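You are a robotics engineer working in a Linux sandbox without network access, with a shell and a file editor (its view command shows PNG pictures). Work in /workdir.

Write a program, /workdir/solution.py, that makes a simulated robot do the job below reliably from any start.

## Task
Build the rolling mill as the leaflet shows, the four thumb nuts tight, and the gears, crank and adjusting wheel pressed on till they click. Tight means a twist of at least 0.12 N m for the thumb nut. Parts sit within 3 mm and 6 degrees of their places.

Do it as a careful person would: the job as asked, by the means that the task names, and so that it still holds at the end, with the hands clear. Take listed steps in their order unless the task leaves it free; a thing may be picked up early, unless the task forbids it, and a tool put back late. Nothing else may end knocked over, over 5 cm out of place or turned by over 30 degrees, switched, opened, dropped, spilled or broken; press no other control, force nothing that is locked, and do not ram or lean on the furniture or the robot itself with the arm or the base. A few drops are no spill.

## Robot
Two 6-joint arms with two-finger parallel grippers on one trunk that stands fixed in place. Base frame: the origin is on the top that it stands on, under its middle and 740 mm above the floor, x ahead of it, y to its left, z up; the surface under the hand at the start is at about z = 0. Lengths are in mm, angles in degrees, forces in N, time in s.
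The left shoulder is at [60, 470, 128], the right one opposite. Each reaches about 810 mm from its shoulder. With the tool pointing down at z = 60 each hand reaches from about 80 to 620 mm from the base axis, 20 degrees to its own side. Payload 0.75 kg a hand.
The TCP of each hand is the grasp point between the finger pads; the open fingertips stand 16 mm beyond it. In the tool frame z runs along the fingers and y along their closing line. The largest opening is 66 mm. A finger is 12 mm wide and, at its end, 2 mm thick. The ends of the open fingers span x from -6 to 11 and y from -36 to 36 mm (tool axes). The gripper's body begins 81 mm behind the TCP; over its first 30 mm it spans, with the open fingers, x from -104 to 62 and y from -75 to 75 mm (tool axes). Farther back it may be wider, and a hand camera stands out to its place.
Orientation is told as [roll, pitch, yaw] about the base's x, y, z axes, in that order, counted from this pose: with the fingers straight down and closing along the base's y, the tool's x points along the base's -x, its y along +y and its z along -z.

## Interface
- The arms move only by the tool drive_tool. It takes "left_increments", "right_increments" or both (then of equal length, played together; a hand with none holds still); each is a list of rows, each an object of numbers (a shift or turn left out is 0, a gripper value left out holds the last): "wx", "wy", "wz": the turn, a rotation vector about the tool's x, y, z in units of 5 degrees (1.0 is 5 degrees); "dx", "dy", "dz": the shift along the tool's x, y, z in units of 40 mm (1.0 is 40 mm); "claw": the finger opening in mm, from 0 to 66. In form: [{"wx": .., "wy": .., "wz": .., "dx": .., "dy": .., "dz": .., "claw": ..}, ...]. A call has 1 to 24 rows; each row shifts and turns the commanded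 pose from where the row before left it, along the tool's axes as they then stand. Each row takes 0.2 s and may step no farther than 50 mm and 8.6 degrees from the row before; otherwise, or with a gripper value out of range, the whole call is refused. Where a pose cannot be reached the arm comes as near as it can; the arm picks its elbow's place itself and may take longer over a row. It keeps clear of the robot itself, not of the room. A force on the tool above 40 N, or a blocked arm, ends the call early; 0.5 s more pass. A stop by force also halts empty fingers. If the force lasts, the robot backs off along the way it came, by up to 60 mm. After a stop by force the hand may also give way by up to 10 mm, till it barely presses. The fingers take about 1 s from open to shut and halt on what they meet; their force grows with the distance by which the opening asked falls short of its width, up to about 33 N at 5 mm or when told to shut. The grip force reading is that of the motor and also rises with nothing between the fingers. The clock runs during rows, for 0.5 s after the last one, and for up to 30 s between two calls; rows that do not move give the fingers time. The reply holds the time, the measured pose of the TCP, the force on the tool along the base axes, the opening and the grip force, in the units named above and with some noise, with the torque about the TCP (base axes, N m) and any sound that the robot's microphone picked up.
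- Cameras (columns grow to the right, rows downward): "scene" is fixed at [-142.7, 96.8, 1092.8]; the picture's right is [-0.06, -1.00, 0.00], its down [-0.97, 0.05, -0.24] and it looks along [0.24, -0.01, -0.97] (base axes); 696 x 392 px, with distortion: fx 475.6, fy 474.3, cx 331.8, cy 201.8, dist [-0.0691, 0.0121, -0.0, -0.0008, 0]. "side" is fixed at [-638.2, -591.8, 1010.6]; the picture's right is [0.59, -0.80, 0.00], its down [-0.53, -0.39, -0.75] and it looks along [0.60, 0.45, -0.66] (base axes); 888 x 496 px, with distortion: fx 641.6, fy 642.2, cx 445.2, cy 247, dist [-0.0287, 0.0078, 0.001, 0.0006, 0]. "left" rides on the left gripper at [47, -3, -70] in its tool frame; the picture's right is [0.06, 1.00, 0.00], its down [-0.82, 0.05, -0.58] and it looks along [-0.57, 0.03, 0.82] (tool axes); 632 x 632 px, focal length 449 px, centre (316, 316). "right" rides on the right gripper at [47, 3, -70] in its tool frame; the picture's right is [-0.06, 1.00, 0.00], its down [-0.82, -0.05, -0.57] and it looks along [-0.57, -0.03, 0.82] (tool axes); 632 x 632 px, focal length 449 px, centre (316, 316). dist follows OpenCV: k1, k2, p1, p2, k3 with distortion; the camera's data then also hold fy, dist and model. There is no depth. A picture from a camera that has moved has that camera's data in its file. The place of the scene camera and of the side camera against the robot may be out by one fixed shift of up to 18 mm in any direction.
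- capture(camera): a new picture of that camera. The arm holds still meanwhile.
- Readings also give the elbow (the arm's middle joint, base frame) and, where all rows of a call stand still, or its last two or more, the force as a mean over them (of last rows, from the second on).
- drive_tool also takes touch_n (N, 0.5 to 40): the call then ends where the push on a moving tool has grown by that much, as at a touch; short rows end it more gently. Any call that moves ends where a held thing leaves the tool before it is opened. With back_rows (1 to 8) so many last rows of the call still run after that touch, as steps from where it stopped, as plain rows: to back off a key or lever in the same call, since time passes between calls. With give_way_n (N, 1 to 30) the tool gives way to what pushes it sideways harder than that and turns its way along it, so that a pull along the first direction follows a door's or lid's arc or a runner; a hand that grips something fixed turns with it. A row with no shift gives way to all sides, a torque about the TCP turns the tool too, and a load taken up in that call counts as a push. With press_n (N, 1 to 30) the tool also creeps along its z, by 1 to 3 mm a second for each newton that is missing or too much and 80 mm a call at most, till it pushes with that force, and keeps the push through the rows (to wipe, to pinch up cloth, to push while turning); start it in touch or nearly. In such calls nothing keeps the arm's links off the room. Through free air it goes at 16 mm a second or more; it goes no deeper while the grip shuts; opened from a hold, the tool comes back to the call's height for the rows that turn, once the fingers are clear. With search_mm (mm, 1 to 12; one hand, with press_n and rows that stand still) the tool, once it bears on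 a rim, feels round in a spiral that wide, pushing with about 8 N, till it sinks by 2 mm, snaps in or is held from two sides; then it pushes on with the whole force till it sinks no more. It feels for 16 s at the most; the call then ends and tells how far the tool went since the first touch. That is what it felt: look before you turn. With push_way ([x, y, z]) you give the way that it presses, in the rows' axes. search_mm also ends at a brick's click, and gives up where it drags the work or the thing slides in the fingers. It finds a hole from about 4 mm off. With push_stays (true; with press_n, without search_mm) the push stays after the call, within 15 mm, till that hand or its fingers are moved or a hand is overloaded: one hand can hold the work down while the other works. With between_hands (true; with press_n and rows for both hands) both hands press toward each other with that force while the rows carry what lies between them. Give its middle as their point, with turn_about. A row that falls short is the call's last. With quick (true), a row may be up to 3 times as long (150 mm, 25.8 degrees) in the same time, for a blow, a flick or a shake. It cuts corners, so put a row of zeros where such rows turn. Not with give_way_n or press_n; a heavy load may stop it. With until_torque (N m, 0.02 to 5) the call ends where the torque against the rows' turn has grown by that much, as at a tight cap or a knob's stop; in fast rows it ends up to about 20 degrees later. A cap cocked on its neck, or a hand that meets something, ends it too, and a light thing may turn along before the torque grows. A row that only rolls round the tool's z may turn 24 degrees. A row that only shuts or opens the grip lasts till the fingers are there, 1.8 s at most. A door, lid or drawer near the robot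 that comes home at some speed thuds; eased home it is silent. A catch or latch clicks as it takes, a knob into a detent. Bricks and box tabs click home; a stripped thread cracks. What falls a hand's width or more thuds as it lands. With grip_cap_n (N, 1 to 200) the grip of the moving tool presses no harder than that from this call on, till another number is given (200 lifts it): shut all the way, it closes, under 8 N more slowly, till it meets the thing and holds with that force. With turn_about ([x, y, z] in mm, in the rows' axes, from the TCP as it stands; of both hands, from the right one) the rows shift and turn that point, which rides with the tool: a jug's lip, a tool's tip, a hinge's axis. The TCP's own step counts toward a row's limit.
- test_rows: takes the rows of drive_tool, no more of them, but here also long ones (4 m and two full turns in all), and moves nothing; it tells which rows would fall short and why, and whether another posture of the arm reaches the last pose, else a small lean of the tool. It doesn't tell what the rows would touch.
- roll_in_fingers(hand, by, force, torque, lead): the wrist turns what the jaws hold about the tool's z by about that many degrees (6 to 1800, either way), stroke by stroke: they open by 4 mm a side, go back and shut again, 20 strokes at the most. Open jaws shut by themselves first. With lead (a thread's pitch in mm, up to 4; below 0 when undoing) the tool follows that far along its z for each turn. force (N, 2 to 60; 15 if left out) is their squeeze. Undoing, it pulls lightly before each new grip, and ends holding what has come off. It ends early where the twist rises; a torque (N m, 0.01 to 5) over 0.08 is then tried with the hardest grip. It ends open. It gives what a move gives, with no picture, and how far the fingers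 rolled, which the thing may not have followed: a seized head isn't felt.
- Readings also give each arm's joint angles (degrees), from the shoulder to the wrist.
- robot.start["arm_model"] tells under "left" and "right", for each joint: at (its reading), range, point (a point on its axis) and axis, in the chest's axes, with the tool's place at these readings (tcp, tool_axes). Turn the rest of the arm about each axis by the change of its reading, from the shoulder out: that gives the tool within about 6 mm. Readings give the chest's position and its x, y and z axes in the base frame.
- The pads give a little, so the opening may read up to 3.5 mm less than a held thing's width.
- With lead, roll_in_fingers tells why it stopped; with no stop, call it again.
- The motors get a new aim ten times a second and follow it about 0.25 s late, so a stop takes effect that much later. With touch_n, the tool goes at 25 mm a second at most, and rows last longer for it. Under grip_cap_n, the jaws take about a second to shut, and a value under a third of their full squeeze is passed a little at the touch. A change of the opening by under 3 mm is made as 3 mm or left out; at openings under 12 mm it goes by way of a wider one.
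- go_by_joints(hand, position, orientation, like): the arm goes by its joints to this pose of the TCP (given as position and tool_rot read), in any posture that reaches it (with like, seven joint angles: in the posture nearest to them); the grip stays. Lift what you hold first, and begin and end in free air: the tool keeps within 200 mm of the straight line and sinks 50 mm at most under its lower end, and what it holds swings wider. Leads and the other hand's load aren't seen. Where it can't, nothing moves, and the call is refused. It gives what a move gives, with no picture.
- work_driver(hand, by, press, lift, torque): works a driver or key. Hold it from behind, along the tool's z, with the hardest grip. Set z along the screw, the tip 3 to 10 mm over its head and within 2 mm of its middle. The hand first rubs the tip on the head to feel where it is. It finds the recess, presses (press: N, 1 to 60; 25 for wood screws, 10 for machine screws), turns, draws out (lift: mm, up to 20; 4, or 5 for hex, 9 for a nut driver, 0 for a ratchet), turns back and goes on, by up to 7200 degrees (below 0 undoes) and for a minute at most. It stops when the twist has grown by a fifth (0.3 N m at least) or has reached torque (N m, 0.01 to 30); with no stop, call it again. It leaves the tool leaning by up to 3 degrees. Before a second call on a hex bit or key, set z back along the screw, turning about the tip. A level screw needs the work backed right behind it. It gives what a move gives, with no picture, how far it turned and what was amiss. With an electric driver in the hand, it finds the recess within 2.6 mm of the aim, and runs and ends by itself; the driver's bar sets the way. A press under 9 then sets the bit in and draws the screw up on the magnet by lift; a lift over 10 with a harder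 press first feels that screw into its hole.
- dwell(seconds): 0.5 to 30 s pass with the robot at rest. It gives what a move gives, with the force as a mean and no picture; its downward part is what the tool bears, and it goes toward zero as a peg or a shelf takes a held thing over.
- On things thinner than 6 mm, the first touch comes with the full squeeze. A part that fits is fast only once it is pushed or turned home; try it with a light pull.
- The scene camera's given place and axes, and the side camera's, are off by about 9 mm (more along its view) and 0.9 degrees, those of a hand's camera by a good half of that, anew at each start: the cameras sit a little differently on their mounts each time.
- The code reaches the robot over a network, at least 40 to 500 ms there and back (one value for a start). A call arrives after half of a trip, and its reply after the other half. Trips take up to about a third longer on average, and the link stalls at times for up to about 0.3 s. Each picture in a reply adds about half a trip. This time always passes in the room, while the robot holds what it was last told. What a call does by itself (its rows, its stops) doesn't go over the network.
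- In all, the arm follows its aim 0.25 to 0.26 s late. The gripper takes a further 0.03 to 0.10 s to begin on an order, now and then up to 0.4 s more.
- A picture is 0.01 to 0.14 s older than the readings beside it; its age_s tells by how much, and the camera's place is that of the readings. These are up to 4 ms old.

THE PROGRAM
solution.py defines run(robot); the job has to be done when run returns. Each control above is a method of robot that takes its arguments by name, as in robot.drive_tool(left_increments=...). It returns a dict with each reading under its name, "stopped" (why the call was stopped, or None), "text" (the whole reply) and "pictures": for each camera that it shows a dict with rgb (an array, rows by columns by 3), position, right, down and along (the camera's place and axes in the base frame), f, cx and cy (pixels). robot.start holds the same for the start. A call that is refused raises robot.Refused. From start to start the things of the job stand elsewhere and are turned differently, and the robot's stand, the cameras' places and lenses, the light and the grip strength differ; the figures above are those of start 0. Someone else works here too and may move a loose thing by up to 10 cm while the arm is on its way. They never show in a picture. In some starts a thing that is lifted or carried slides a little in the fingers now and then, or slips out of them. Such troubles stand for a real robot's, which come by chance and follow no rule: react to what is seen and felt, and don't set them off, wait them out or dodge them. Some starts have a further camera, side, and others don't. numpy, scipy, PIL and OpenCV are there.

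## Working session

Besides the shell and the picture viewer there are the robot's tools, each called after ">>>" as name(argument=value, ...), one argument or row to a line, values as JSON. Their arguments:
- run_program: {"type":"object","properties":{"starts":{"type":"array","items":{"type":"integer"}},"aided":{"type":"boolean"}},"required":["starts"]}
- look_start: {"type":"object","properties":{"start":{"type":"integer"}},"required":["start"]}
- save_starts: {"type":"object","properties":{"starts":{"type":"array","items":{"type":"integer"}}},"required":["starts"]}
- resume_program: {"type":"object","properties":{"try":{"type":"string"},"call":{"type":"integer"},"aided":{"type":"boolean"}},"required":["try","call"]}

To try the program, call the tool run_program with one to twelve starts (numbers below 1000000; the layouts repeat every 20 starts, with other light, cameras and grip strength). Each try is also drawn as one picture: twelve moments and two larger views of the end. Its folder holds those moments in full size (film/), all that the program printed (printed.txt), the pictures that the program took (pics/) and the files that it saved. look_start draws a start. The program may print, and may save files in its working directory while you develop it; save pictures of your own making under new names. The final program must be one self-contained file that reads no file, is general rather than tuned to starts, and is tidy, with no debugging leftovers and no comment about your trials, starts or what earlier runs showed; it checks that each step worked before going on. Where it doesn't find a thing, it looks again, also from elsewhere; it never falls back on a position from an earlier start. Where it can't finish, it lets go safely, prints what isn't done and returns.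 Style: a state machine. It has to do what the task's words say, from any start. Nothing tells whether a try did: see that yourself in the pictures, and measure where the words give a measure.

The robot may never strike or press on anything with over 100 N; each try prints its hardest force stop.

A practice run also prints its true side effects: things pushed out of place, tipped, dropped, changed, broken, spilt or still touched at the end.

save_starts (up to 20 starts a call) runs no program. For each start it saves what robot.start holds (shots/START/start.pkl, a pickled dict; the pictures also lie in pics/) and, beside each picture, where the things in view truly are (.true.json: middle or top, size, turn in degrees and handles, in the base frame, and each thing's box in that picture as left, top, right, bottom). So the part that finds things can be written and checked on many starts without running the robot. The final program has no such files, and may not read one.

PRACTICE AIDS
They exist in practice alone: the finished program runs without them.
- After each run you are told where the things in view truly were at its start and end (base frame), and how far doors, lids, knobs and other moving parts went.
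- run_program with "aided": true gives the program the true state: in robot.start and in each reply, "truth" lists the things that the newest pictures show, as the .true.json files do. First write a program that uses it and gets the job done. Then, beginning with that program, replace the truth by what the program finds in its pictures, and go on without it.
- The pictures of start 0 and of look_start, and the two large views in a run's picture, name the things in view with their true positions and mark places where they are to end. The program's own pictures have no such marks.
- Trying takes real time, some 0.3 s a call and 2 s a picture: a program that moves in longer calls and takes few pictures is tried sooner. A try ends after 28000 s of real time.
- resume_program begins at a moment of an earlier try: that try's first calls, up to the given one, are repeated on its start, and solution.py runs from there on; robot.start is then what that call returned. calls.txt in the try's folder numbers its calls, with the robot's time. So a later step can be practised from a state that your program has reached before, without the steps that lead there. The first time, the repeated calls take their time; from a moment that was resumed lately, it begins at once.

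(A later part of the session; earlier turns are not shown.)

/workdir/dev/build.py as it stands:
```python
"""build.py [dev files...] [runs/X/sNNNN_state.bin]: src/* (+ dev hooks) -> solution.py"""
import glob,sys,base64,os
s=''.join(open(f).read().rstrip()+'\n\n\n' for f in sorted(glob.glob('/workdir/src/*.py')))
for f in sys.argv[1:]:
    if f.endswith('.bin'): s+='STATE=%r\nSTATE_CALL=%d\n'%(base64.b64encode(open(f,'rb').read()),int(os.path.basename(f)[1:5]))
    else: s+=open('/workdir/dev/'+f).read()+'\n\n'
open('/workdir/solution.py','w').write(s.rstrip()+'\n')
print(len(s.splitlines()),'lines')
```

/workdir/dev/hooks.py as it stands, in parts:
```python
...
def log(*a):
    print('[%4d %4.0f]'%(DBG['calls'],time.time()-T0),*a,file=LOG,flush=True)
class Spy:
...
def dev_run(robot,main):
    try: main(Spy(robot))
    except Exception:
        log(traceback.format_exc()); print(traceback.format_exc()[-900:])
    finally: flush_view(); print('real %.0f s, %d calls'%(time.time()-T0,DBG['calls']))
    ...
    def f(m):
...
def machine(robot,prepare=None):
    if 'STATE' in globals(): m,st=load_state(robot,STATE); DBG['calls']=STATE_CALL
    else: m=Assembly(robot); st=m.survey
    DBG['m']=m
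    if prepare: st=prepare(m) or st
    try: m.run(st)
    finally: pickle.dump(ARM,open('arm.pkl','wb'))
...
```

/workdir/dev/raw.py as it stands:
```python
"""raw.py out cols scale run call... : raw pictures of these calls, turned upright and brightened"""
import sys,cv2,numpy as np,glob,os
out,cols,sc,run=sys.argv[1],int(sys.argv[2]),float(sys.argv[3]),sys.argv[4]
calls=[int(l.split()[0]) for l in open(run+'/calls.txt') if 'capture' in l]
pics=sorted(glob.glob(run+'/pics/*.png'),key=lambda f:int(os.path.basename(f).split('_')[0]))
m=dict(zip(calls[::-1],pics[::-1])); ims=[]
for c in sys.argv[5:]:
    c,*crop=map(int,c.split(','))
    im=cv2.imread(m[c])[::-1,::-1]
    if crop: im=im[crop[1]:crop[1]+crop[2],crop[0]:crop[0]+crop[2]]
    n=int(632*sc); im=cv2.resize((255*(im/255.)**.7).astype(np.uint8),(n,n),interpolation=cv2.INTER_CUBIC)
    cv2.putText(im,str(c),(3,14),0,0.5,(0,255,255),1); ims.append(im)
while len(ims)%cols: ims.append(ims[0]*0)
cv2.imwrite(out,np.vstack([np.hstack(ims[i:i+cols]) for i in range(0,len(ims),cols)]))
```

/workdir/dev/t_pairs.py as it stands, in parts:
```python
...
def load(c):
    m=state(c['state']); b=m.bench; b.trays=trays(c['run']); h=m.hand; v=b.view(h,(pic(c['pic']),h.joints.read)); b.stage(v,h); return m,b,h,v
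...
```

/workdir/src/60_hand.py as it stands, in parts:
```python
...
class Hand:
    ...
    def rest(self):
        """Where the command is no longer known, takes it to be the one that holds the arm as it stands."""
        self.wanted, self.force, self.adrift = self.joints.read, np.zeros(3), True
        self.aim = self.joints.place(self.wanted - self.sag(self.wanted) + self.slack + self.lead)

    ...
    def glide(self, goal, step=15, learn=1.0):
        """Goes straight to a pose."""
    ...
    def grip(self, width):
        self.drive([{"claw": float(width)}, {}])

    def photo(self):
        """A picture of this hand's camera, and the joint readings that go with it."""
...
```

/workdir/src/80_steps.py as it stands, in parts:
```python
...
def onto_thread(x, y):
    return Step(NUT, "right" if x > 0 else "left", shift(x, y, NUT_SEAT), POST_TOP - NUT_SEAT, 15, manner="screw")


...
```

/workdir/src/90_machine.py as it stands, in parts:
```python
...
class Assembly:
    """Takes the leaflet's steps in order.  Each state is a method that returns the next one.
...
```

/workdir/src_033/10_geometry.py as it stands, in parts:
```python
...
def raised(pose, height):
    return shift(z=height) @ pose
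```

```bash
cd /workdir; f(){ cat $1 $2 | grep -v "is built" | sed -E 's/calls [0-9]+ //; s/ [0-9]+s \[/ [/'; }; f /tmp/m_old0.txt /tmp/m_old1.txt > /tmp/o.txt; f /tmp/m_new0.txt /tmp/m_new1.txt > /tmp/n.txt; diff /tmp/o.txt /tmp/n.txt | cut -c1-420; python3 dev/raw.py /tmp/o.jpg 4 0.7 runs/033_start74 $(grep -E "sight r thumb" runs/033_start74/log.txt | awk '$2>222 && $2<236{print $2",170,230,300"}' | uniq | tail -4 | tr '\n' ' ') $(grep -E "sight r thumb" runs/033_start69/log.txt | awk '$2>999{print $2}'); python3 dev/raw.py /tmp/o2.jpg 4 0.7 runs/033_start69 $(grep -E "sight r thumb" runs/033_start69/log.txt | awk '$2>150 && $2<163{print $2",170,230,300"}' | uniq | tail -4 | tr '\n' ' '); python3 -c "
import cv2,numpy as np
cv2.imwrite('/tmp/o.jpg',np.vstack([cv2.imread('/tmp/o.jpg'),cv2.imread('/tmp/o2.jpg')]))"
```

```text
1c1
< 0 [129.  60.] -80 q3 23 ['route reach bottom col0 gap 2 (ends 2)', 'sweep (-160, 40) from -139', 'sweep (-60, 160) from -46', 'g14', 'q45 -44 -57', 'g14', 'q45 -46 -50', 'c14', 'q45 -44 -57', 'a12']
---
> 0 [129.  60.] -80 q3 23 ['route reach bottom col0 gap 2 (ends 2)', 'sweep (-160, 40) from -139', 'sweep (-60, 160) from -46', 'g14', 'q45 -44 -57', 'g14', 'q45 -29 -51', 'c14', 'q45 -44 -57', 'a12']
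4c4
< 3 [154.  36.] -103 q3 36 ['route reach bottom col0 gap 4 (ends 4)', 'sweep (-80, 160) from -69', 'g14', 'q45 7 -57', 'g14', 'q45 -11 -51', 'c14', 'q45 -3 -59', 'a0']
---
> 3 [154.  36.] -103 q3 36 ['route reach bottom col0 gap 4 (ends 4)', 'sweep (-80, 160) from -69', 'g14', 'q45 -2 -58', 'g14', 'q45 -11 -51', 'c14', 'q45 -3 -59', 'a0']
7,8c7,8
< 6 [169.  -2.] -61 q3 33 ['route reach bottom col0 gap 7 (ends 7)', 'g14', 'q45 92 72', 'g14', 'route carry gear col4 gap 4 (ends 41)', 'q45 -83 -69', 'c14', 'q45 -83 -71', 'a12']
< 7 [158.  34.] -65 q3 37 ['g14', 'q45 -78 -67', 'g14', 'q45 -68 -62', 'c14', 'q45 -84 -70', 'a0']
---
> 6 [169.  -2.] -61 q3 33 ['route reach bottom col0 gap 7 (ends 7)', 'g14', 'route carry gear col4 gap 4 (ends 33)', 'q45 -78 -71', 'g14', 'route carry gear col4 gap 4 (ends 41)', 'q45 -83 -69', 'c14', 'q45 -83 -71', 'a12']
> 7 [158.  34.] -65 q3 37 ['g14', 'q45 -83 -69', 'g14', 'q45 -68 -62', 'c14', 'q45 -84 -70', 'a0']
11c11
< 10 [153.  26.] -76 q3 43 ['g14', 'q45 -60 -62', 'g14', 'q45 -47 -56', 'c14', 'q45 -60 -62', 'a0']
---
> 10 [153.  26.] -76 q3 43 ['g14', 'q45 -66 -64', 'g14', 'q45 -47 -56', 'c14', 'q45 -60 -62', 'a0']
13c13
< 12 [172.  46.] -116 q3 22 ['route reach bottom col0 gap 2 (ends 2)', 'g14', 'q45 42 -59', 'g14', 'q45 29 -49', 'c20', 'q45 24 -47', 'a0']
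---
> 12 [172.  46.] -116 q3 22 ['route reach bottom col0 gap 2 (ends 2)', 'g14', 'q45 27 -57', 'g14', 'q45 29 -49', 'c20', 'q45 24 -47', 'a0']
19,20c19,20
< 18 [202.  39.] -115 q3 26 ['route reach bottom col0 gap -6 (ends -6)', 'g14', 'q45 25 -56', 'g14', 'q45 8 -50', 'c20', 'q45 12 -46', 'a0']
< 19 [187.  10.] -79 q3 40 ['g14', 'q45 -63 -63', 'g14', 'q45 -50 -57', 'c14', 'q45 -63 -63', 'a0']
---
> 18 [202.  39.] -115 q3 26 ['route reach bottom col0 gap -6 (ends -6)', 'g14', 'q45 16 -57', 'g14', 'q45 8 -50', 'c20', 'q45 12 -46', 'a0']
> 19 [187.  10.] -79 q3 40 ['g14', 'q45 -68 -65', 'g14', 'q45 -50 -57', 'c14', 'q45 -63 -63', 'a0']
```

View /tmp/o.jpg

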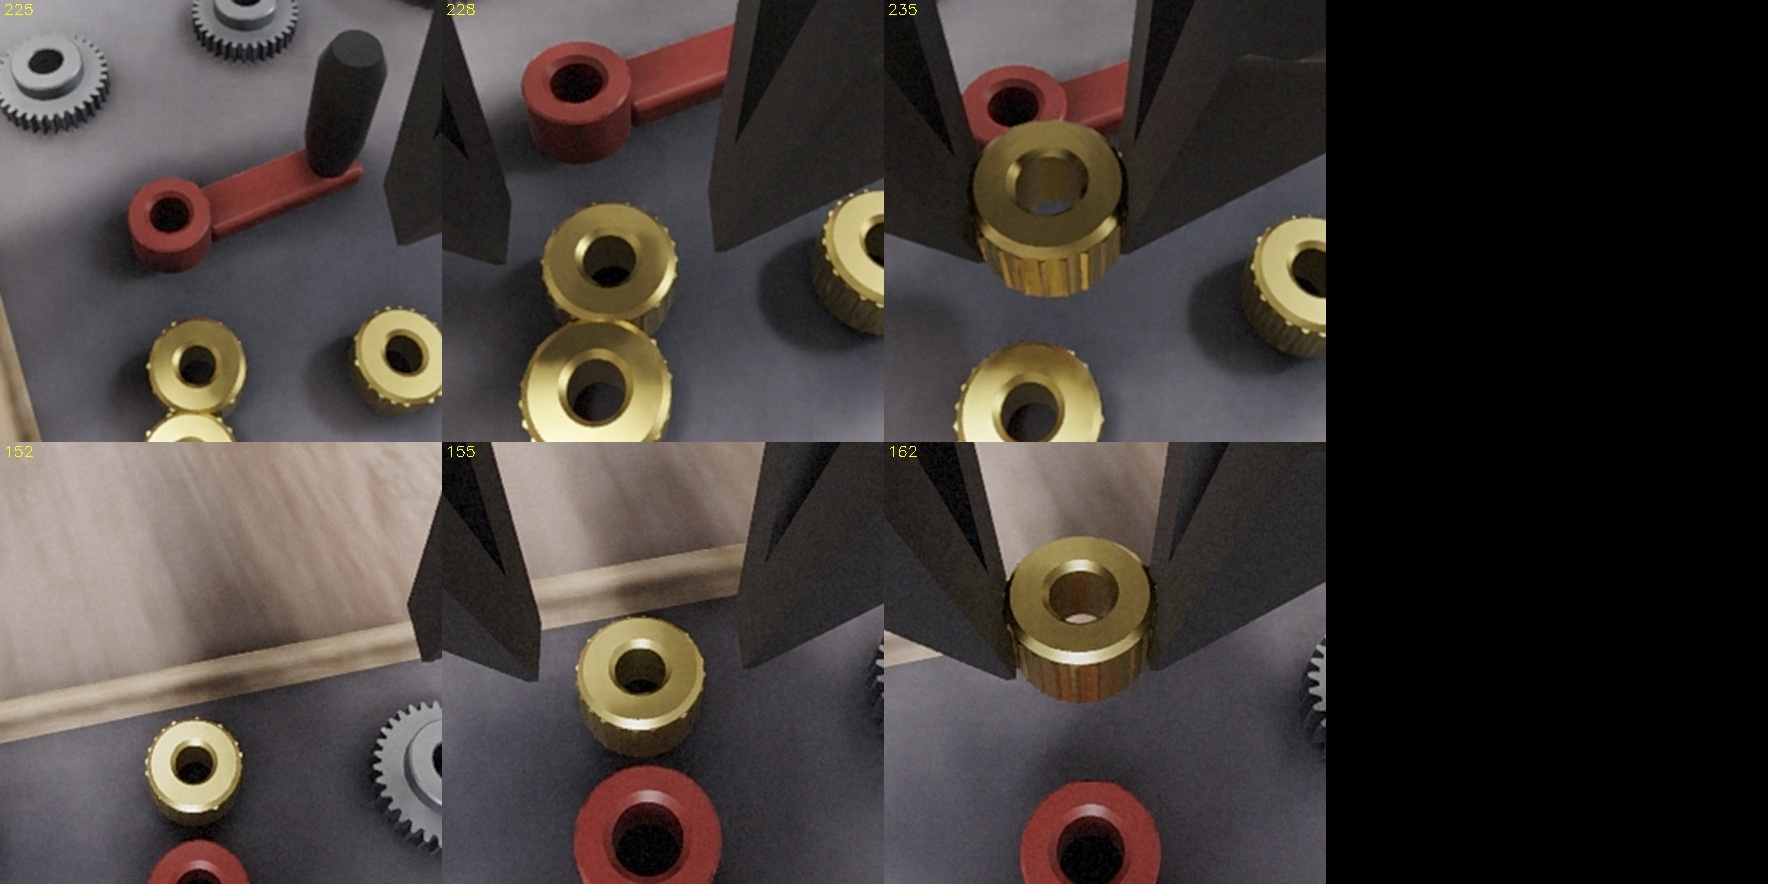

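```bash
cd /workdir; ls runs/033_start74/*.bin | tail -4; cat > dev/x_nut.py <<'E'
def prep(m):
    m.steps=[onto_thread(40,-22)]
    old=Assembly.lift
    def lift(m):
        if m.rounds>=4: m.hand.grip(33); m.hand.rest(); m.hand.glide(raised(m.hand.tool.pose,30)); m.hand.photo(); log('TRUTH',[(t['centre'],t.get('tilt')) for t in DBG['truth'] if t['name']=='thumb nut']); return None
        return old(m)
    Assembly.lift=lift
def run(robot): dev_run(robot,lambda r: machine(r,prep))
E
f=$(ls runs/033_start74/*_reach.bin | tail -1); echo $f; python3 dev/build.py $f hooks.py x_nut.py
```

```text
runs/033_start74/s0212_recover.bin
runs/033_start74/s0213_search.bin
runs/033_start74/s0222_choose.bin
runs/033_start74/s0222_reach.bin
runs/033_start74/s0222_reach.bin
2363 lines
```

>>> resume_program(
  try="033_start74",
  call=222,
  aided=true,
)

```text
start 74: the program ran to its end; ended at 1425 s after 257 calls; force stops 0; side effects: none; picture: runs/034_start74/film.png
truly, at the start (base frame, mm): mill frame middle [189.0, 14.0, 73.0], turned -68.0 degrees; bottom bearing middle [61.0, 280.0, 16.0], turned -76.0 degrees; bottom bearing middle [143.0, 300.0, 16.0], turned -76.0 degrees; spacer bearing middle [73.0, 229.0, 23.0], turned -76.0 degrees; spacer bearing middle [156.0, 250.0, 23.0], turned -76.0 degrees; pressure block middle [86.0, 179.0, 17.0], turned -76.0 degrees; pressure block middle [168.0, 199.0, 17.0], turned -76.0 degrees; plain roller middle [210.0, -232.0, 22.0], turned -2.0 degrees; grooved roller middle [276.0, -226.0, 22.0], turned -2.0 degrees; yoke middle [234.0, 269.0, 22.0], turned -76.0 degrees; thumb nut middle [30.0, -143.0, 13.0], turned -92.0 degrees; thumb nut middle [29.0, -195.0, 13.0], turned -92.0 degrees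; thumb nut middle [27.0, -247.0, 13.0], turned -92.0 degrees; thumb nut middle [25.0, -299.0, 13.0], turned -92.0 degrees; gear middle [146.0, -151.0, 13.0], turned -92.0 degrees; gear middle [144.0, -217.0, 13.0], turned -92.0 degrees
truly, at the end (base frame, mm): mill frame middle [189.0, 14.0, 73.0], turned -68.0 degrees; bottom bearing middle [61.0, 279.0, 16.0], turned -76.0 degrees; bottom bearing middle [144.0, 299.0, 16.0], turned -76.0 degrees; spacer bearing middle [73.0, 229.0, 23.0], turned -76.0 degrees; spacer bearing middle [156.0, 250.0, 23.0], turned -76.0 degrees; pressure block middle [84.0, 176.0, 17.0], turned -76.0 degrees; pressure block middle [168.0, 194.0, 17.0], turned -80.0 degrees; plain roller middle [210.0, -232.0, 22.0], turned -2.0 degrees; grooved roller middle [276.0, -226.0, 22.0], turned -2.0 degrees; yoke middle [234.0, 269.0, 22.0], turned -76.0 degrees; thumb nut middle [30.0, -143.0, 13.0], turned -92.0 degrees; thumb nut middle [183.0, -31.0, 147.0], turned -153.0 degrees; thumb nut middle [183.0, -31.0, 57.0], turned -149.0 degrees; thumb nut middle [25.0, -299.0, 13.0], turned -92.0 degrees; gear middle [146.0, -151.0, 13.0], turned -92.0 degrees; gear middle [144.0, -217.0, 13.0], turned -92.0 degrees
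Setback in check: the thumb nut is not seen in its place
real 1579 s, 479 calls
```

```bash
cd /workdir; grep -vE "sight|travel|feed" runs/034_start74/log.txt | cut -c1-220 | head -70
```

```text
[ 222  536] == reach thumb nut 
[ 226  546]    grip 30 -> 29.7 0.1 
[ 228  548]    creep r 1 off [ 0.9 -0.8 -0.1  0.3 -0.  -0.2]
[ 233  554]    creep r 4 off [ 0.2 -0.2  0.7  0.1  0.1 -0.1]
[ 233  554] == grasp thumb nut 
[ 234  556]    grip 0 -> 18.9 25.1 
[ 236  561] == carry thumb nut inhand [ 1.53  0.12 -1.7   0.18  0.82  0.09]
[ 238  574] == align thumb nut inhand [ 1.53  0.12 -1.7   0.18  0.82  0.09]
[ 242  584]    creep r 3 off [-0.  -0.4  0.2 -0.2  0.  -0. ]
[ 247  594]    creep r 4 off [ 1.1  0.3  0.5 -0.1 -0.   0.1]
[ 250  601]    creep r 1 off [ 0.3 -0.1  0.4  0.1 -0.2  0.1]
[ 255  610]    creep r 4 off [-0.1  0.4  0.2 -0.   0.   0.3]
[ 255  610] == insert thumb nut inhand [ 0.84  0.19 -0.66  0.57  1.53  0.15] off seat [-0.08  0.35  9.59 -0.01  0.03  0.28]
[ 259  617] == screw thumb nut inhand [ 0.82  0.24 -0.6   0.72  1.66  0.18] off seat [-0.5   0.57  3.36 -0.21 -0.35  0.22]
[ 260  620]    bear 1 F [0.9 1.4 0.9] [ 0.63  1.19  1.2  -0.09 -0.33  0.29]
[ 262  634]    roll claw 0 -> 159 T 0.10 w 18.5 F [2.6 5.9 0.2] tips [-0.1  1.5 -6.1] nut 1.2 t 655.2
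[ 263  636]    grip 33 -> 32.5 0.1 [ 0.2  3.1 -5.7]
[ 268  650] == check thumb nut 
[ 269  652]    grip 66 -> 65.8 0.0 
[ 276  674]   forget thumb nut [184.17 -34.32 137.99]
[ 276  674] SETBACK check thumb nut Setback('the thumb nut is not seen in its place')
[ 276  674] == recover thumb nut 
[ 276  674] == search thumb nut 
[ 281  700]   examine thumb nut at [ 168. -115.   15.] tilt 83 head 89 TRUE off [-15. -83. -42.] tilt 180
[ 287  726]   EXAMINED thumb nut refused
[ 287  726]   examine thumb nut at [ 214. -116.   16.] tilt 83 head -179 TRUE off [ 31. -84. -41.] tilt 180
[ 294  757]   EXAMINED thumb nut refused
[ 294  757]   examine thumb nut at [ 181. -116.   23.] tilt 85 head -175 TRUE off [ -2. -84. -34.] tilt 180
[ 301  794]   EXAMINED thumb nut refused
[ 303  808]   examine thumb nut at [   4. -207.   45.] tilt 94 head 124 TRUE off [-25. -12.  32.] tilt 0
[ 309  853]   EXAMINED thumb nut refused
[ 309  853]   examine thumb nut at [  -1. -209.   29.] tilt 93 head -175 TRUE off [-30. -14.  16.] tilt 0
[ 316  899]   EXAMINED thumb nut refused
[ 316  899]   examine thumb nut at [  94. -113.   23.] tilt 85 head -4 TRUE off [64. 30. 10.] tilt 0
[ 323  940]   EXAMINED thumb nut refused
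[ 326  959]   examine thumb nut at [339. 159.  38.] tilt 100 head 72 TRUE off [156. 191. -19.] tilt 180
[ 332  995]    hyp m81 0.66/197 0.48/225 0.51/354 0.41/338 at [338. 158.  38.] tilt 98 head 69 TRUE off [155. 190. -19.] tilt 180
[ 332  995]    hyp m66 0.62/199 0.56/224 0.44/353 0.48/339 at [339. 157.  32.] tilt 92 head 69 TRUE off [156. 189. -25.] tilt 180
[ 332  995]    hyp m20 0.47/203 0.44/138 0.50/201 0.41/361 at [353. 158.  55.] tilt 89 head 172 TRUE off [170. 190.  -2.] tilt 180
[ 332  995]   EXAMINED thumb nut refused
[ 332  995]   examine thumb nut at [342. 157.  21.] tilt 99 head 74 TRUE off [159. 189. -36.] tilt 180
[ 338 1031]    hyp m116 0.65/191 0.54/233 0.46/375 0.56/349 at [341. 159.  33.] tilt 102 head -106 TRUE off [158. 191. -24.] tilt 180
[ 338 1031]    hyp m6 0.55/183 0.35/130 0.39/182 0.51/64 at [356. 139.  29.] tilt 88 head -179 TRUE off [173. 171. -28.] tilt 180
[ 338 1031]    hyp m1 0.38/118 0.34/273 0.48/359 0.48/211 at [355. 159.  50.] tilt 90 head -17 TRUE off [172. 191.  -7.] tilt 180
[ 338 1031]   EXAMINED thumb nut refused
[ 338 1031]   examine thumb nut at [364. 135.  12.] tilt 88 head -92 TRUE off [181. 167. -45.] tilt 180
[ 342 1059]    hyp m2 0.49/193 0.30/355 0.52/186 at [347. 141.  42.] tilt 89 head -6 TRUE off [164. 173. -15.] tilt 180
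[ 342 1059]    hyp m-43 0.37/196 0.30/356 0.47/184 at [357. 144.  49.] tilt 89 head -171 TRUE off [174. 176.  -8.] tilt 180
[ 342 1059]    hyp m-60 0.49/199 0.50/293 0.13/347 at [358. 139.  29.] tilt 84 head 136 TRUE off [175. 171. -28.] tilt 180
[ 342 1059]   EXAMINED thumb nut refused
[ 344 1073]   examine thumb nut at [153. 232.  82.] tilt 105 head -163 TRUE off [-30. 264.  25.] tilt 180
[ 349 1107]    hyp m-54 0.20/318 0.15/194 0.52/322 at [153. 244.  73.] tilt 90 head 13 TRUE off [-30. 276.  16.] tilt 180
[ 349 1107]    hyp m-131 0.43/305 0.14/371 0.26/338 at [153. 244.  73.] tilt 73 head 27 TRUE off [-30. 276.  16.] tilt 180
[ 349 1107]   EXAMINED thumb nut refused
[ 349 1107]   examine thumb nut at [ 76. 221.  44.] tilt 85 head 103 TRUE off [-107.  253.  -13.] tilt 180
[ 355 1148]    hyp m-157 0.42/317 0.21/415 0.12/394 at [ 87. 222.  72.] tilt 72 head 18 TRUE off [-96. 254.  15.] tilt 180
[ 355 1148]   EXAMINED thumb nut refused
[ 355 1148]   examine thumb nut at [ 47. 214.  47.] tilt 90 head -77 TRUE off [-136.  246.  -10.] tilt 180
[ 361 1193]   EXAMINED thumb nut refused
[ 364 1214]   examine thumb nut at [ 304. -205.   62.] tilt 90 head 91 TRUE off [ 121. -173.    5.] tilt 180
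[ 370 1247]   EXAMINED thumb nut refused
[ 370 1247]   examine thumb nut at [ 306. -201.   47.] tilt 87 head 95 TRUE off [ 123. -169.  -10.] tilt 180
[ 377 1287]   EXAMINED thumb nut refused
[ 377 1287]   examine thumb nut at [ 310. -202.   16.] tilt 83 head 95 TRUE off [ 127. -170.  -41.] tilt 180
[ 384 1319]   EXAMINED thumb nut refused
[ 386 1333]   examine thumb nut at [   5. -312.   53.] tilt 96 head 87 TRUE off [-20. -13.  40.] tilt 0
[ 392 1376]   EXAMINED thumb nut refused
[ 396 1392]   examine thumb nut at [192. 268.  96.] tilt 103 head 11 TRUE off [  9. 300.  39.] tilt 180
[ 401 1421]    hyp m-32 0.43/247 0.49/293 0.24/193 at [181. 267.  70.] tilt 106 head 23 TRUE off [ -2. 299.  13.] tilt 180
[ 401 1421]    hyp m-49 0.39/319 0.47/287 0.09/342 at [183. 263.  69.] tilt 73 head -150 TRUE off [ -0. 295.  12.] tilt 180
```

```bash
cd /workdir; grep -vE "sight|travel|hyp|xamine|EXAM" runs/034_start74/log.txt | cut -c1-220 | tail -42; sed -n '/== insert/,/== check/p' runs/034_start74/log.txt | head -16 | cut -c1-200
```

```text
[ 263  636]    grip 33 -> 32.5 0.1 [ 0.2  3.1 -5.7]
[ 268  650] == check thumb nut 
[ 269  652]    grip 66 -> 65.8 0.0 
[ 276  674]   forget thumb nut [184.17 -34.32 137.99]
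[ 276  674] SETBACK check thumb nut Setback('the thumb nut is not seen in its place')
[ 276  674] == recover thumb nut 
[ 276  674] == search thumb nut 
[ 407 1455] == choose thumb nut  off seat [0.  0.  1.2 0.  0.  0. ]
[ 408 1463] == reach thumb nut 
[ 411 1472]    grip 35 -> 34.6 0.1 
[ 413 1474]    creep r 1 off [-0.5 -0.6  0.4 -0.1  0.1 -0.3]
[ 418 1479]    creep r 4 off [ 0.4 -0.2 -0.2  0.   0.2  0.4]
[ 418 1479] == grasp thumb nut 
[ 419 1480]    grip 0 -> 18.5 24.9 
[ 421 1484] == carry thumb nut inhand [-1.32  0.16  0.08 -0.19 -0.46  0.12]
[ 422 1488] == align thumb nut inhand [-1.32  0.16  0.08 -0.19 -0.46  0.12]
[ 426 1494]    creep r 3 off [-0.1  0.  -0.4  0.1  0.  -0.2]
[ 431 1501]    creep r 4 off [ 0.2 -0.4 -0.3 -0.1 -0.   0.1]
[ 431 1501] == insert thumb nut inhand [-1.59  0.09  0.3   0.01 -0.31  0.06] off seat [ 0.24 -0.43  9.06 -0.12 -0.03  0.09]
[ 432 1502]      feed lag [-1.2  0.5  1.7  0.2  0.2  0.2] dq [-0.1 -0.   0.3 -0.  -0.1  0.1] F [0.3, 2.2, 1.8]
[ 433 1504]      feed lag [-1.3  0.1  2.6  0.2  0.3  0.2] dq [-0.1  0.1  0.3 -0.1 -0.1  0.2] F [-0.2, 5.0, 7.0]
[ 434 1505]      feed lag [-1.3  0.1  5.1  0.3  0.4  0.2] dq [-0.1  0.3  0.5 -0.1 -0.4  0.2] F [-0.4, 3.8, 10.1]
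[ 435 1507]      feed lag [-1.4  0.2  7.6  0.5  0.5  0.2] dq [-0.1  0.5  0.7 -0.1 -0.5  0.2] F [-0.5, 1.9, 10.6]
[ 436 1508]      feed lag [-1.4  0.3 10.   0.8  0.7  0.3] dq [-0.1  0.8  0.7 -0.1 -0.5  0.2] F [-1.4, 0.1, 11.8]
[ 437 1510]      feed lag [-1.4  0.3 12.5  0.8  0.7  0.3] dq [-0.1  0.9  1.  -0.1 -0.9  0.2] F [-0.9, -0.9, 13.5]
[ 438 1512] == screw thumb nut inhand [-1.99  0.02 -0.01 -0.29 -1.38  0.02] off seat [-0.12 -0.21  6.9  -0.27  0.42  0.22]
[ 439 1514]    bear 2 F [-2.  -0.7  5. ] [-1.32 -0.51  7.   -0.23  0.46  0.28]
[ 440 1518]    roll claw 0 -> 159 T 0.11 w 18.5 F [-1.7  3.6  6.2] tips [-2.8  1.2  8. ] nut 7.0 t 1343.6
[ 441 1519]    grip 33 -> 32.5 0.1 [-0.9  2.4  5.7]
[ 450 1531]    creep r 4 off [-0.1 -0.8  2.3 -0.1  0.1 -0.1]
[ 451 1532]    grip 0 -> 19.6 25.4 [-1.1 -0.4  3.3]
[ 452 1535]    roll claw 0 -> 159 T 0.07 w 19.6 F [1.3 3.4 4.6] tips [-1.1  0.   2.3] nut 6.4 t 1369.1
[ 453 1536]    grip 33 -> 32.5 0.1 [-0.3 -1.1  1.4]
[ 462 1550]    creep r 4 off [-0.2 -0.2  1.4 -0.1  0.   0.1]
[ 463 1551]    grip 0 -> 19.9 24.8 [-1.1 -0.5  3.2]
[ 464 1555]    roll claw 0 -> 159 T 0.09 w 19.9 F [0.5 1.5 4.2] tips [-0.6 -0.4  1.8] nut 5.4 t 1395.1
[ 465 1556]    grip 33 -> 32.9 0.0 [-0.9 -0.7 -0.4]
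[ 474 1571]    creep r 4 off [ 0.6 -0.5  1.3  0.  -0.1  0. ]
[ 475 1572]    grip 0 -> 18.5 25.3 [-1.3  0.3  2.2]
[ 476 1576]    roll claw 0 -> 159 T 0.09 w 18.5 F [0.5 3.5 8.2] tips [-1.6  0.1  0.8] nut 4.2 t 1421.3
[ 477 1577]    grip 33 -> 32.5 0.1 
[ 479 1579] TRUTH [([30.0, -143.0, 13.0], 0), ([183.0, -31.0, 147.0], 0), ([183.0, -31.0, 57.0], 180), ([25.0, -299.0, 13.0], 0)]
[ 255  610] == insert thumb nut inhand [ 0.84  0.19 -0.66  0.57  1.53  0.15] off seat [-0.08  0.35  9.59 -0.01  0.03  0.28]
[ 256  612]      feed lag [ 0.3  0.6  0.8 -0.  -0.1  0.3] dq [-0.1  0.1 -0.  -0.  -0.   0.2] F [1.2, 1.7, 1.6]
[ 257  613]      feed lag [ 0.6  0.7  1.5 -0.  -0.2  0.3] dq [-0.   0.2  0.  -0.1 -0.1  0.3] F [0.4, 1.1, 2.0]
[ 258  615]      feed lag [ 0.8  1.   1.2 -0.  -0.2  0.3] dq [-0.1  0.2 -0.1 -0.1 -0.   0.3] F [1.2, 0.9, 1.3]
[ 259  617]    sight r thumb nut True 0.69  657 [-0.03 -0.   -0.08 -0.13 -0.17 -0.01] alt 0.69
[ 259  617]    sight r frame True 0.71 1514 [-0.32 -0.11 -0.15  0.08  0.05  0.05] alt 0.71
[ 259  617] == screw thumb nut inhand [ 0.82  0.24 -0.6   0.72  1.66  0.18] off seat [-0.5   0.57  3.36 -0.21 -0.35  0.22]
[ 260  620]    bear 1 F [0.9 1.4 0.9] [ 0.63  1.19  1.2  -0.09 -0.33  0.29]
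[ 262  634]    roll claw 0 -> 159 T 0.10 w 18.5 F [2.6 5.9 0.2] tips [-0.1  1.5 -6.1] nut 1.2 t 655.2
[ 263  636]    grip 33 -> 32.5 0.1 [ 0.2  3.1 -5.7]
[ 267  648]    travel r [181.5  -36.15 179.33] off [ 1.1  -0.05 -2.14 -0.27  0.17  0.35] q [  74.   18.   74.    2.   88. -142.]
[ 268  650]    sight r frame True 0.75 1512 [ 0.36 -0.15 -0.17 -0.08  0.   -0.02] alt 0.75
[ 268  650]    sight r thumb nut False 0.13  716 [-0.15  0.49 -3.04  0.13  0.06  0.  ] alt 0.16
[ 268  650] == check thumb nut 
[ 431 1501] == insert thumb nut inhand [-1.59  0.09  0.3   0.01 -0.31  0.06] off seat [ 0.24 -0.43  9.06 -0.12 -0.03  0.09]
[ 432 1502]      feed lag [-1.2  0.5  1.7  0.2  0.2  0.2] dq [-0.1 -0.   0.3 -0.  -0.1  0.1] F [0.3, 2.2, 1.8]
```

```bash
cd /workdir; grep -l "left the tool" runs/0[012]*/log.txt runs/03[01]*/log.txt | while read f; do grep -E "SETBACK.*left the tool" $f | cut -c1-60 | sed "s|^|${f:5:13} |"; done; echo; grep -E "not where it was'|is not where" runs/0[012]*/log.txt runs/030*/log.txt | grep SETBACK | cut -c6-90 | head -30; for s in 66 69 77; do grep SETBACK runs/030_start$s/log.txt | head -2 | cut -c1-150; done
```

```text
028_start42/l [ 442 1492] SETBACK grasp thumb nut Setback('the right arm w
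028_start46/l [ 801 2783] SETBACK grasp thumb nut Setback('the left arm wa
028_start55/l [1120 5176] SETBACK grasp thumb nut Setback('the right arm w
030_start66/l [  49  295] SETBACK carry bottom bearing Setback('the left a
030_start69/l [ 294 1146] SETBACK carry pressure block Setback('the left a
030_start77/l [ 473 1853] SETBACK carry thumb nut Setback('the right arm w
030_start78/l [ 223  788] SETBACK grasp spacer bearing Setback('the left a
030_start78/l [1075 4126] SETBACK grasp gear Setback('the right arm was st
031_start66/l [ 181  601] SETBACK grasp crank Setback('the right arm was s
031_start78/l [ 149  595] SETBACK grasp gear Setback('the right arm was st

025_start28/log.txt:[ 552  308] SETBACK align gear Setback('the mill is not where it 
025_start28/log.txt:[ 584  468] SETBACK align gear Setback('the mill is not where it 
028_start56/log.txt:[ 639 2288] SETBACK reach thumb nut Setback('the thumb nut is not
028_start56/log.txt:[ 902 3778] SETBACK reach gear Setback('the gear is not where it 
030_start60/log.txt:[1005 3658] SETBACK reach gear Setback('the gear is not where it 
030_start68/log.txt:[ 560 1941] SETBACK reach thumb nut Setback('the thumb nut is not
030_start72/log.txt:[1370 5025] SETBACK reach adjusting wheel Setback('the adjusting 
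030_start75/log.txt:[1132 4599] SETBACK reach gear Setback('the gear is not where it 
030_start78/log.txt:[ 764 2951] SETBACK reach thumb nut Setback('the thumb nut is not
[  49  295] SETBACK carry bottom bearing Setback('the left arm was stopped: stopped in row 6 (left hand): the held thing left the tool; the commanded 
[ 111  659] SETBACK choose bottom bearing Setback('there is no bottom bearing within reach')
[ 294 1146] SETBACK carry pressure block Setback('the left arm was stopped: stopped in row 6 (left hand): the held thing left the tool; the commanded 
[ 379 1465] SETBACK insert pressure block Setback('the pressure block is held up on its way in')
[ 434 1726] SETBACK grasp thumb nut Setback('the thumb nut is not between the fingers')
[ 473 1853] SETBACK carry thumb nut Setback('the right arm was stopped: stopped in row 6 (right hand): the held thing left the tool; the commanded pos
```

```bash
cd /workdir; cat runs/028_start*/log.txt runs/030_start*/log.txt | grep "== screw" | sed -E 's/.*off seat \[//; s/\]//' | awk '{print $3}' | sort -n | awk '{a[NR]=$1} END{print NR, a[1],a[2],a[3],a[4],a[5],a[int(NR/2)],a[NR-2],a[NR-1],a[NR]}'; sed -n 1,100p src/20_shape.py; grep -E "sight l spacer" runs/033_start78/log.txt | awk '$2>125 && $2<195{print $2,$8,$9}' | tr '\n' ';'; python3 dev/raw.py /tmp/o.jpg 4 0.75 runs/033_start78 129,150,170,340 136,150,170,340 184,150,170,340 194,150,170,340
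```

```text
59 6.57 6.58 6.65 6.65 6.66 7.3 8.27 8.32 9.79
# ---------------------------------------------------------------- shapes

class Shape:
    """A thing as the camera finds it: points along its edges, and solids that hide what lies behind."""

    def __init__(self, spacing=1.5):
        self.spacing = spacing
        self.runs = []
        self.boxes = []
        self.rods = []

    def count(self, length):
        return max(2, int(length / self.spacing))

    def add(self, points, along, outward=(0, 0, 0), radius=0.0, side=0, weight=1.0, bright=0):
        """`bright` is 1 where the edge's left, seen from outside, is the brighter side, and -1 for its right."""
        n = len(points)
        self.runs.append(np.column_stack([
            points, np.broadcast_to(along, (n, 3)), np.broadcast_to(outward, (n, 3)),
            np.tile([radius, side, weight, len(self.runs), bright], (n, 1))]))

    def line(self, a, b, **kind):
        a, b = np.array(a, float), np.array(b, float)
        n = self.count(np.linalg.norm(b - a))
        self.add(a + np.outer((np.arange(n) + 0.5) / n, b - a), unit(b - a), **kind)

    def loop(self, corners, **kind):
        for a, b in zip(corners, corners[1:] + corners[:1]):
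            self.line(a, b, **kind)

    def ring(self, axis, centre, radius, arc=(0, 360), **kind):
        u, v = np.eye(3)[(axis + 1) % 3], np.eye(3)[(axis + 2) % 3]
        pieces = max(1, round((arc[1] - arc[0]) / 90))
        ends = np.radians(np.linspace(*arc, pieces + 1))
        for first, last in zip(ends, ends[1:]):
            n = self.count(1.3 * radius * (last - first)) + 1
            angle = (first + (last - first) * (np.arange(n) + 0.5) / n)[:, None]
            self.add(centre + radius * (np.cos(angle) * u + np.sin(angle) * v),
                     np.cos(angle) * v - np.sin(angle) * u, **kind)

    def bore(self, centre, radius, face, weight):
        """The dark mouth of a hole along z, in the upper (1) or the lower (-1) face."""
        self.ring(2, centre, radius, outward=face * Z, bright=-face, weight=weight)

    def solid(self, low, high, inset=0.3):
        self.boxes.append((np.array(low, float) + inset, np.array(high, float) - inset))

    def box(self, low, high, rounding=0.0, foot=0.5, weight=1.0):
        """A block with its twelve edges; `foot` weighs those that it stands on."""
        self.solid(low, high, 0.3 + 0.35 * rounding)
        core = np.array([np.add(low, rounding), np.subtract(high, rounding)])
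        for axis, first, second in itertools.product(range(3), (0, 1), (0, 1)):
            ends, outward = core.copy(), np.zeros(3)
            for other, end in (((axis + 1) % 3, first), ((axis + 2) % 3, second)):
                ends[:, other] = core[end, other]
                outward[other] = 2 * end - 1
            share = foot if outward[2] < 0 else 1.0
            if share:
                self.line(*ends, outward=unit(outward), radius=rounding, weight=weight * share)

    def rod(self, axis, start, length, radius, rims=(1.0, 1.0), weight=1.0):
        """A cylinder with its two flanks and, as `rims` weighs them, its two rims."""
        start = np.array(start, float)
        end = start + length * np.eye(3)[axis]
        self.rods.append((axis, start, length, radius))
        for side in (-1, 1) if weight else ():
            self.line(start, end, radius=radius, side=side, weight=weight)
        for centre, share in zip((start, end), rims):
            if share:
                self.ring(axis, centre, radius, weight=share)

    def table(self):
        return np.vstack(self.runs)

    def core(self):
        """A few points spread through the thing's body."""
        edges = self.table[::len(self.table) // 60, :3]
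        points = np.vstack([edges.mean(axis=0) + share * (edges - edges.mean(axis=0)) for share in (0.8, 0.45)])
        points = points[self.distance(points) < 0]
        return points[::len(points) // 20]

    def mouths(self):
        """The way from each edge point of a hole out to the surface."""
        return np.abs(self.table[:, 13:14]) * self.table[:, 6:9]

    def middle(self):
        return self.table[:, :3].mean(axis=0)

    def radius(self):
        return np.max(size(self.table[:, :3] - self.middle) + self.table[:, 9]) + 2

    def lowest(self, pose):
        """The height of the thing's lowest point."""
        points, along, radius = self.table[:, 0:3], self.table[:, 3:6], self.table[:, 9]
        return np.min(apply(pose, points)[:, 2] - radius * size(cross(along, pose[2, :3])))
129 True 0.81;132 True 0.82;139 True 0.78;152 True 0.73;155 True 0.76;162 True 0.68;184 True 0.83;187 True 0.79;194 True 0.76;Traceback (most recent call last):
  File "/workdir/dev/raw.py", line 9, in <module>
    im=cv2.imread(m[c])[::-1,::-1]
                  ~^^^
KeyError: 136
```

```bash
cd /workdir; python3 dev/raw.py /tmp/o.jpg 4 0.75 runs/033_start78 132,150,170,340 139,150,170,340 187,150,170,340 194,150,170,340
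```

```text
(no output)
```

View /tmp/o.jpg

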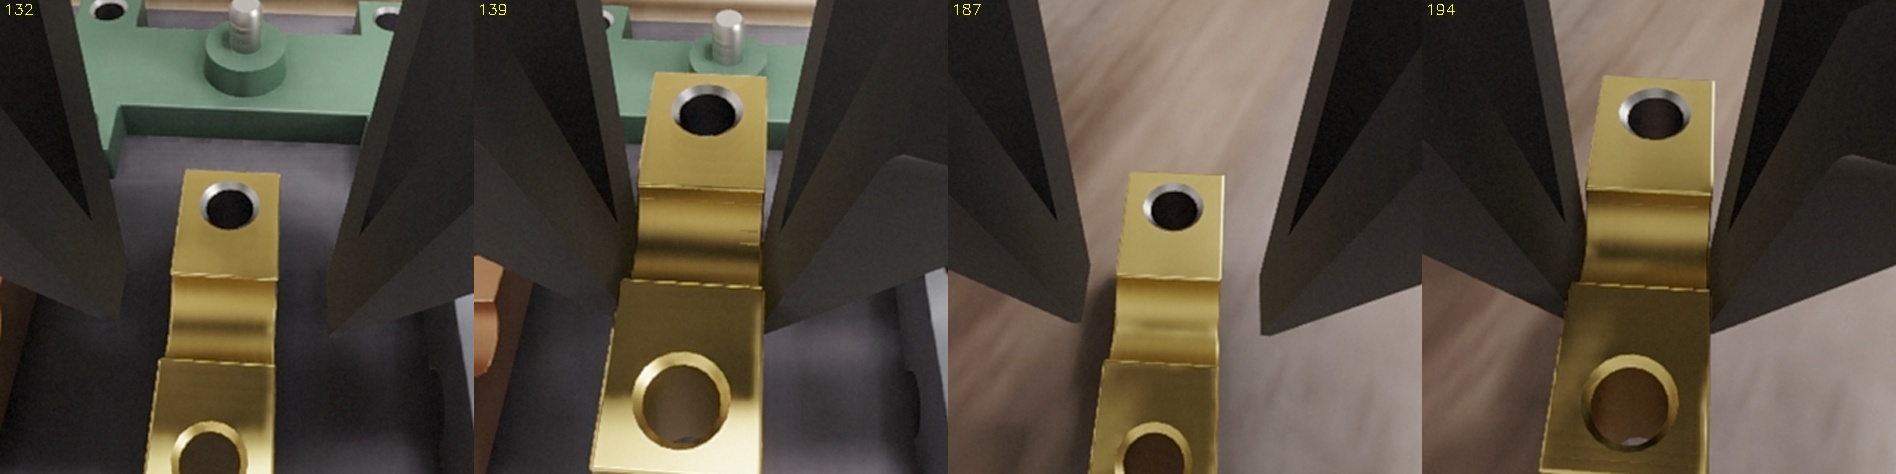

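```bash
cd /workdir; ls; ls start0/pics shots/0/pics; python3 -c "
import json
d=json.load(open('shots/0/pics/000_scene.true.json')); print(d.keys()); print(json.dumps(d['things'][:4])); print({k:v for k,v in d.items() if k!='things'})"; ls *.png *.jpg notes* 2>/dev/null; ls /tmp/*.png /tmp/*.jpg | head -40
```

```text
dev
pics
runs
shots
solution.py
src
src_030
src_031
src_033
start0
shots/0/pics:
000_left.json
000_left.png
000_left.true.json
000_right.json
000_right.png
000_right.true.json
000_scene.json
000_scene.png
000_scene.true.json
000_side.json
000_side.png
000_side.true.json

start0/pics:
000_left.json
000_left.png
000_right.json
000_right.png
000_scene.json
000_scene.png
000_side.json
000_side.png
dict_keys(['time_s', 'things'])
[{"name": "mill frame", "centre": [129.0, 60.0, 73.0], "size": [124.0, 110.0, 145.0], "yaw": -80.0, "tilt": 0, "foot_top_z": [0.0, 145.0], "box": [313, 155, 375, 217]}, {"name": "bottom bearing", "centre": [68.0, 297.0, 16.0], "size": [18.0, 60.0, 20.0], "yaw": -90.0, "tilt": 0, "foot_top_z": [6.0, 26.0], "box": [236, 204, 245, 232]}, {"name": "bottom bearing", "centre": [153.0, 297.0, 16.0], "size": [18.0, 60.0, 20.0], "yaw": -90.0, "tilt": 0, "foot_top_z": [6.0, 26.0], "box": [236, 168, 245, 195]}, {"name": "spacer bearing", "centre": [68.0, 245.0, 23.0], "size": [18.0, 60.0, 33.0], "yaw": -90.0, "tilt": 0, "foot_top_z": [6.0, 39.0], "box": [258, 202, 268, 231]}]
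{'time_s': 0.0}
/tmp/a.png
/tmp/a1.png
/tmp/a2.png
/tmp/a3.png
/tmp/a4.png
/tmp/b.png
/tmp/c.png
/tmp/d.png
/tmp/e.png
/tmp/m.png
/tmp/o.jpg
/tmp/o2.jpg
/tmp/tray.png
/tmp/v0000.jpg
```

```bash
cd /workdir; ls pics | head; ls runs/00[1-4]_*/pics | head -80 | tr '\n' ' '
```

```text
a.png
b.png
leaf.png
m0.png
m12.png
m18.png
m6.png
runs/002_start3/pics: 000_left.json 000_left.png 000_right.json 000_right.png 000_scene.json 000_scene.png 000_side.json 000_side.png  runs/003_start0/pics: 000_left.json 000_left.png 000_right.json 000_right.png 000_scene.json 000_scene.png 000_side.json 000_side.png 004_right.json 004_right.png 006_right.json 006_right.png 009_right.json 009_right.png 011_right.json 011_right.png 013_right.json 013_right.png 017_right.json 017_right.png 019_right.json 019_right.png 024_left.json 024_left.png 026_left.json 026_left.png 028_left.json 028_left.png 031_left.json 031_left.png 034_left.json 034_left.png 036_left.json 036_left.png 038_left.json 038_left.png  runs/004_start8/pics: 000_left.json 000_left.png 000_right.json 000_right.png 000_scene.json 000_scene.png 000_side.json 000_side.png 004_right.json 004_right.png 008_right.json 008_right.png 011_right.json 011_right.png 015_right.json 015_right.png 018_right.json 018_right.png 022_right.json 022_right.png 024_right.json 024_right.png 026_right.json 026_right.png 029_right.json 029_right.png 031_right.json 031_right.png 033_right.json 033_right.png 036_right.json 
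```

View /workdir/start0/pics/000_side.png

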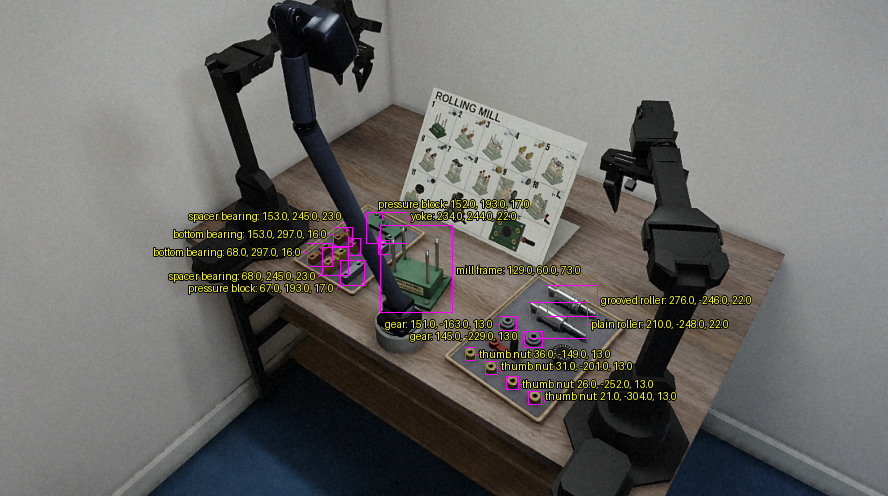

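View /workdir/pics/leaf.png

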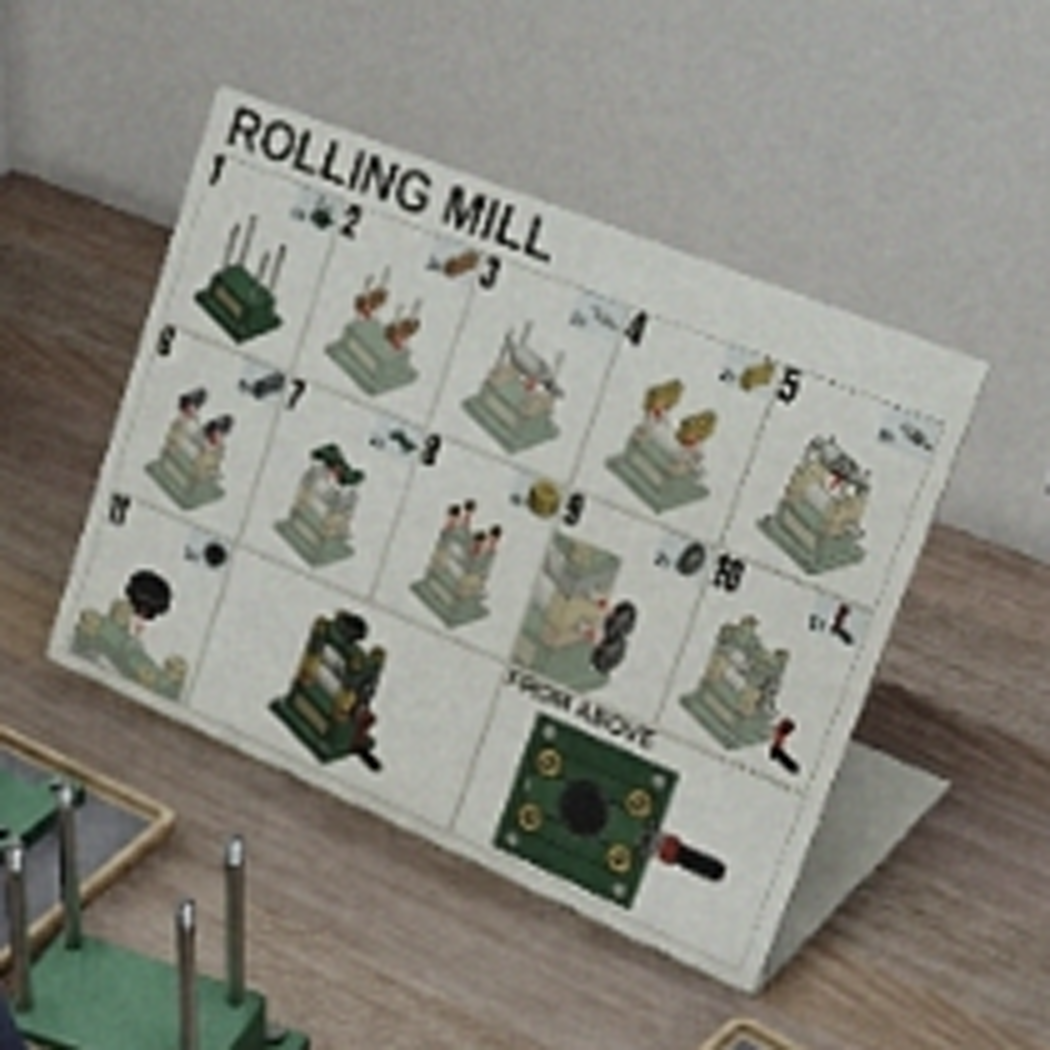

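```bash
cd /workdir; ls runs | head -8; ls runs/001*/pics | tr '\n' ' '; python3 - <<'E'
import cv2,glob,numpy as np
fs=sorted(glob.glob('/workdir/runs/001*/pics/*.png'))[4:]
ims=[cv2.resize(cv2.imread(f)[::-1,::-1],(316,316)) for f in fs][:18]
while len(ims)%6: ims.append(ims[0]*0)
cv2.imwrite('/tmp/o.jpg',np.vstack([np.hstack(ims[i:i+6]) for i in range(0,len(ims),6)])); print(fs)
E
```

```text
002_start3
003_start0
004_start8
005_start8
006_start8
007_start8
008_start0
008_start1ls: cannot access 'runs/001*/pics': No such file or directory
Traceback (most recent call last):
  File "<stdin>", line 5, in <module>
ValueError: need at least one array to concatenate
```

```bash
cd /workdir; python3 - <<'E'
import cv2,glob,numpy as np
fs=sorted(glob.glob('/workdir/runs/003*/pics/*.png'))[4:]
ims=[cv2.putText(cv2.resize(cv2.imread(f)[::-1,::-1],(316,316)),f[-13:-4],(3,14),0,.5,(0,255,255)) for f in fs][:18]
while len(ims)%5: ims.append(ims[0]*0)
cv2.imwrite('/tmp/o.jpg',np.vstack([np.hstack(ims[i:i+5]) for i in range(0,len(ims),5)]))
E
```

```text
(no output)
```

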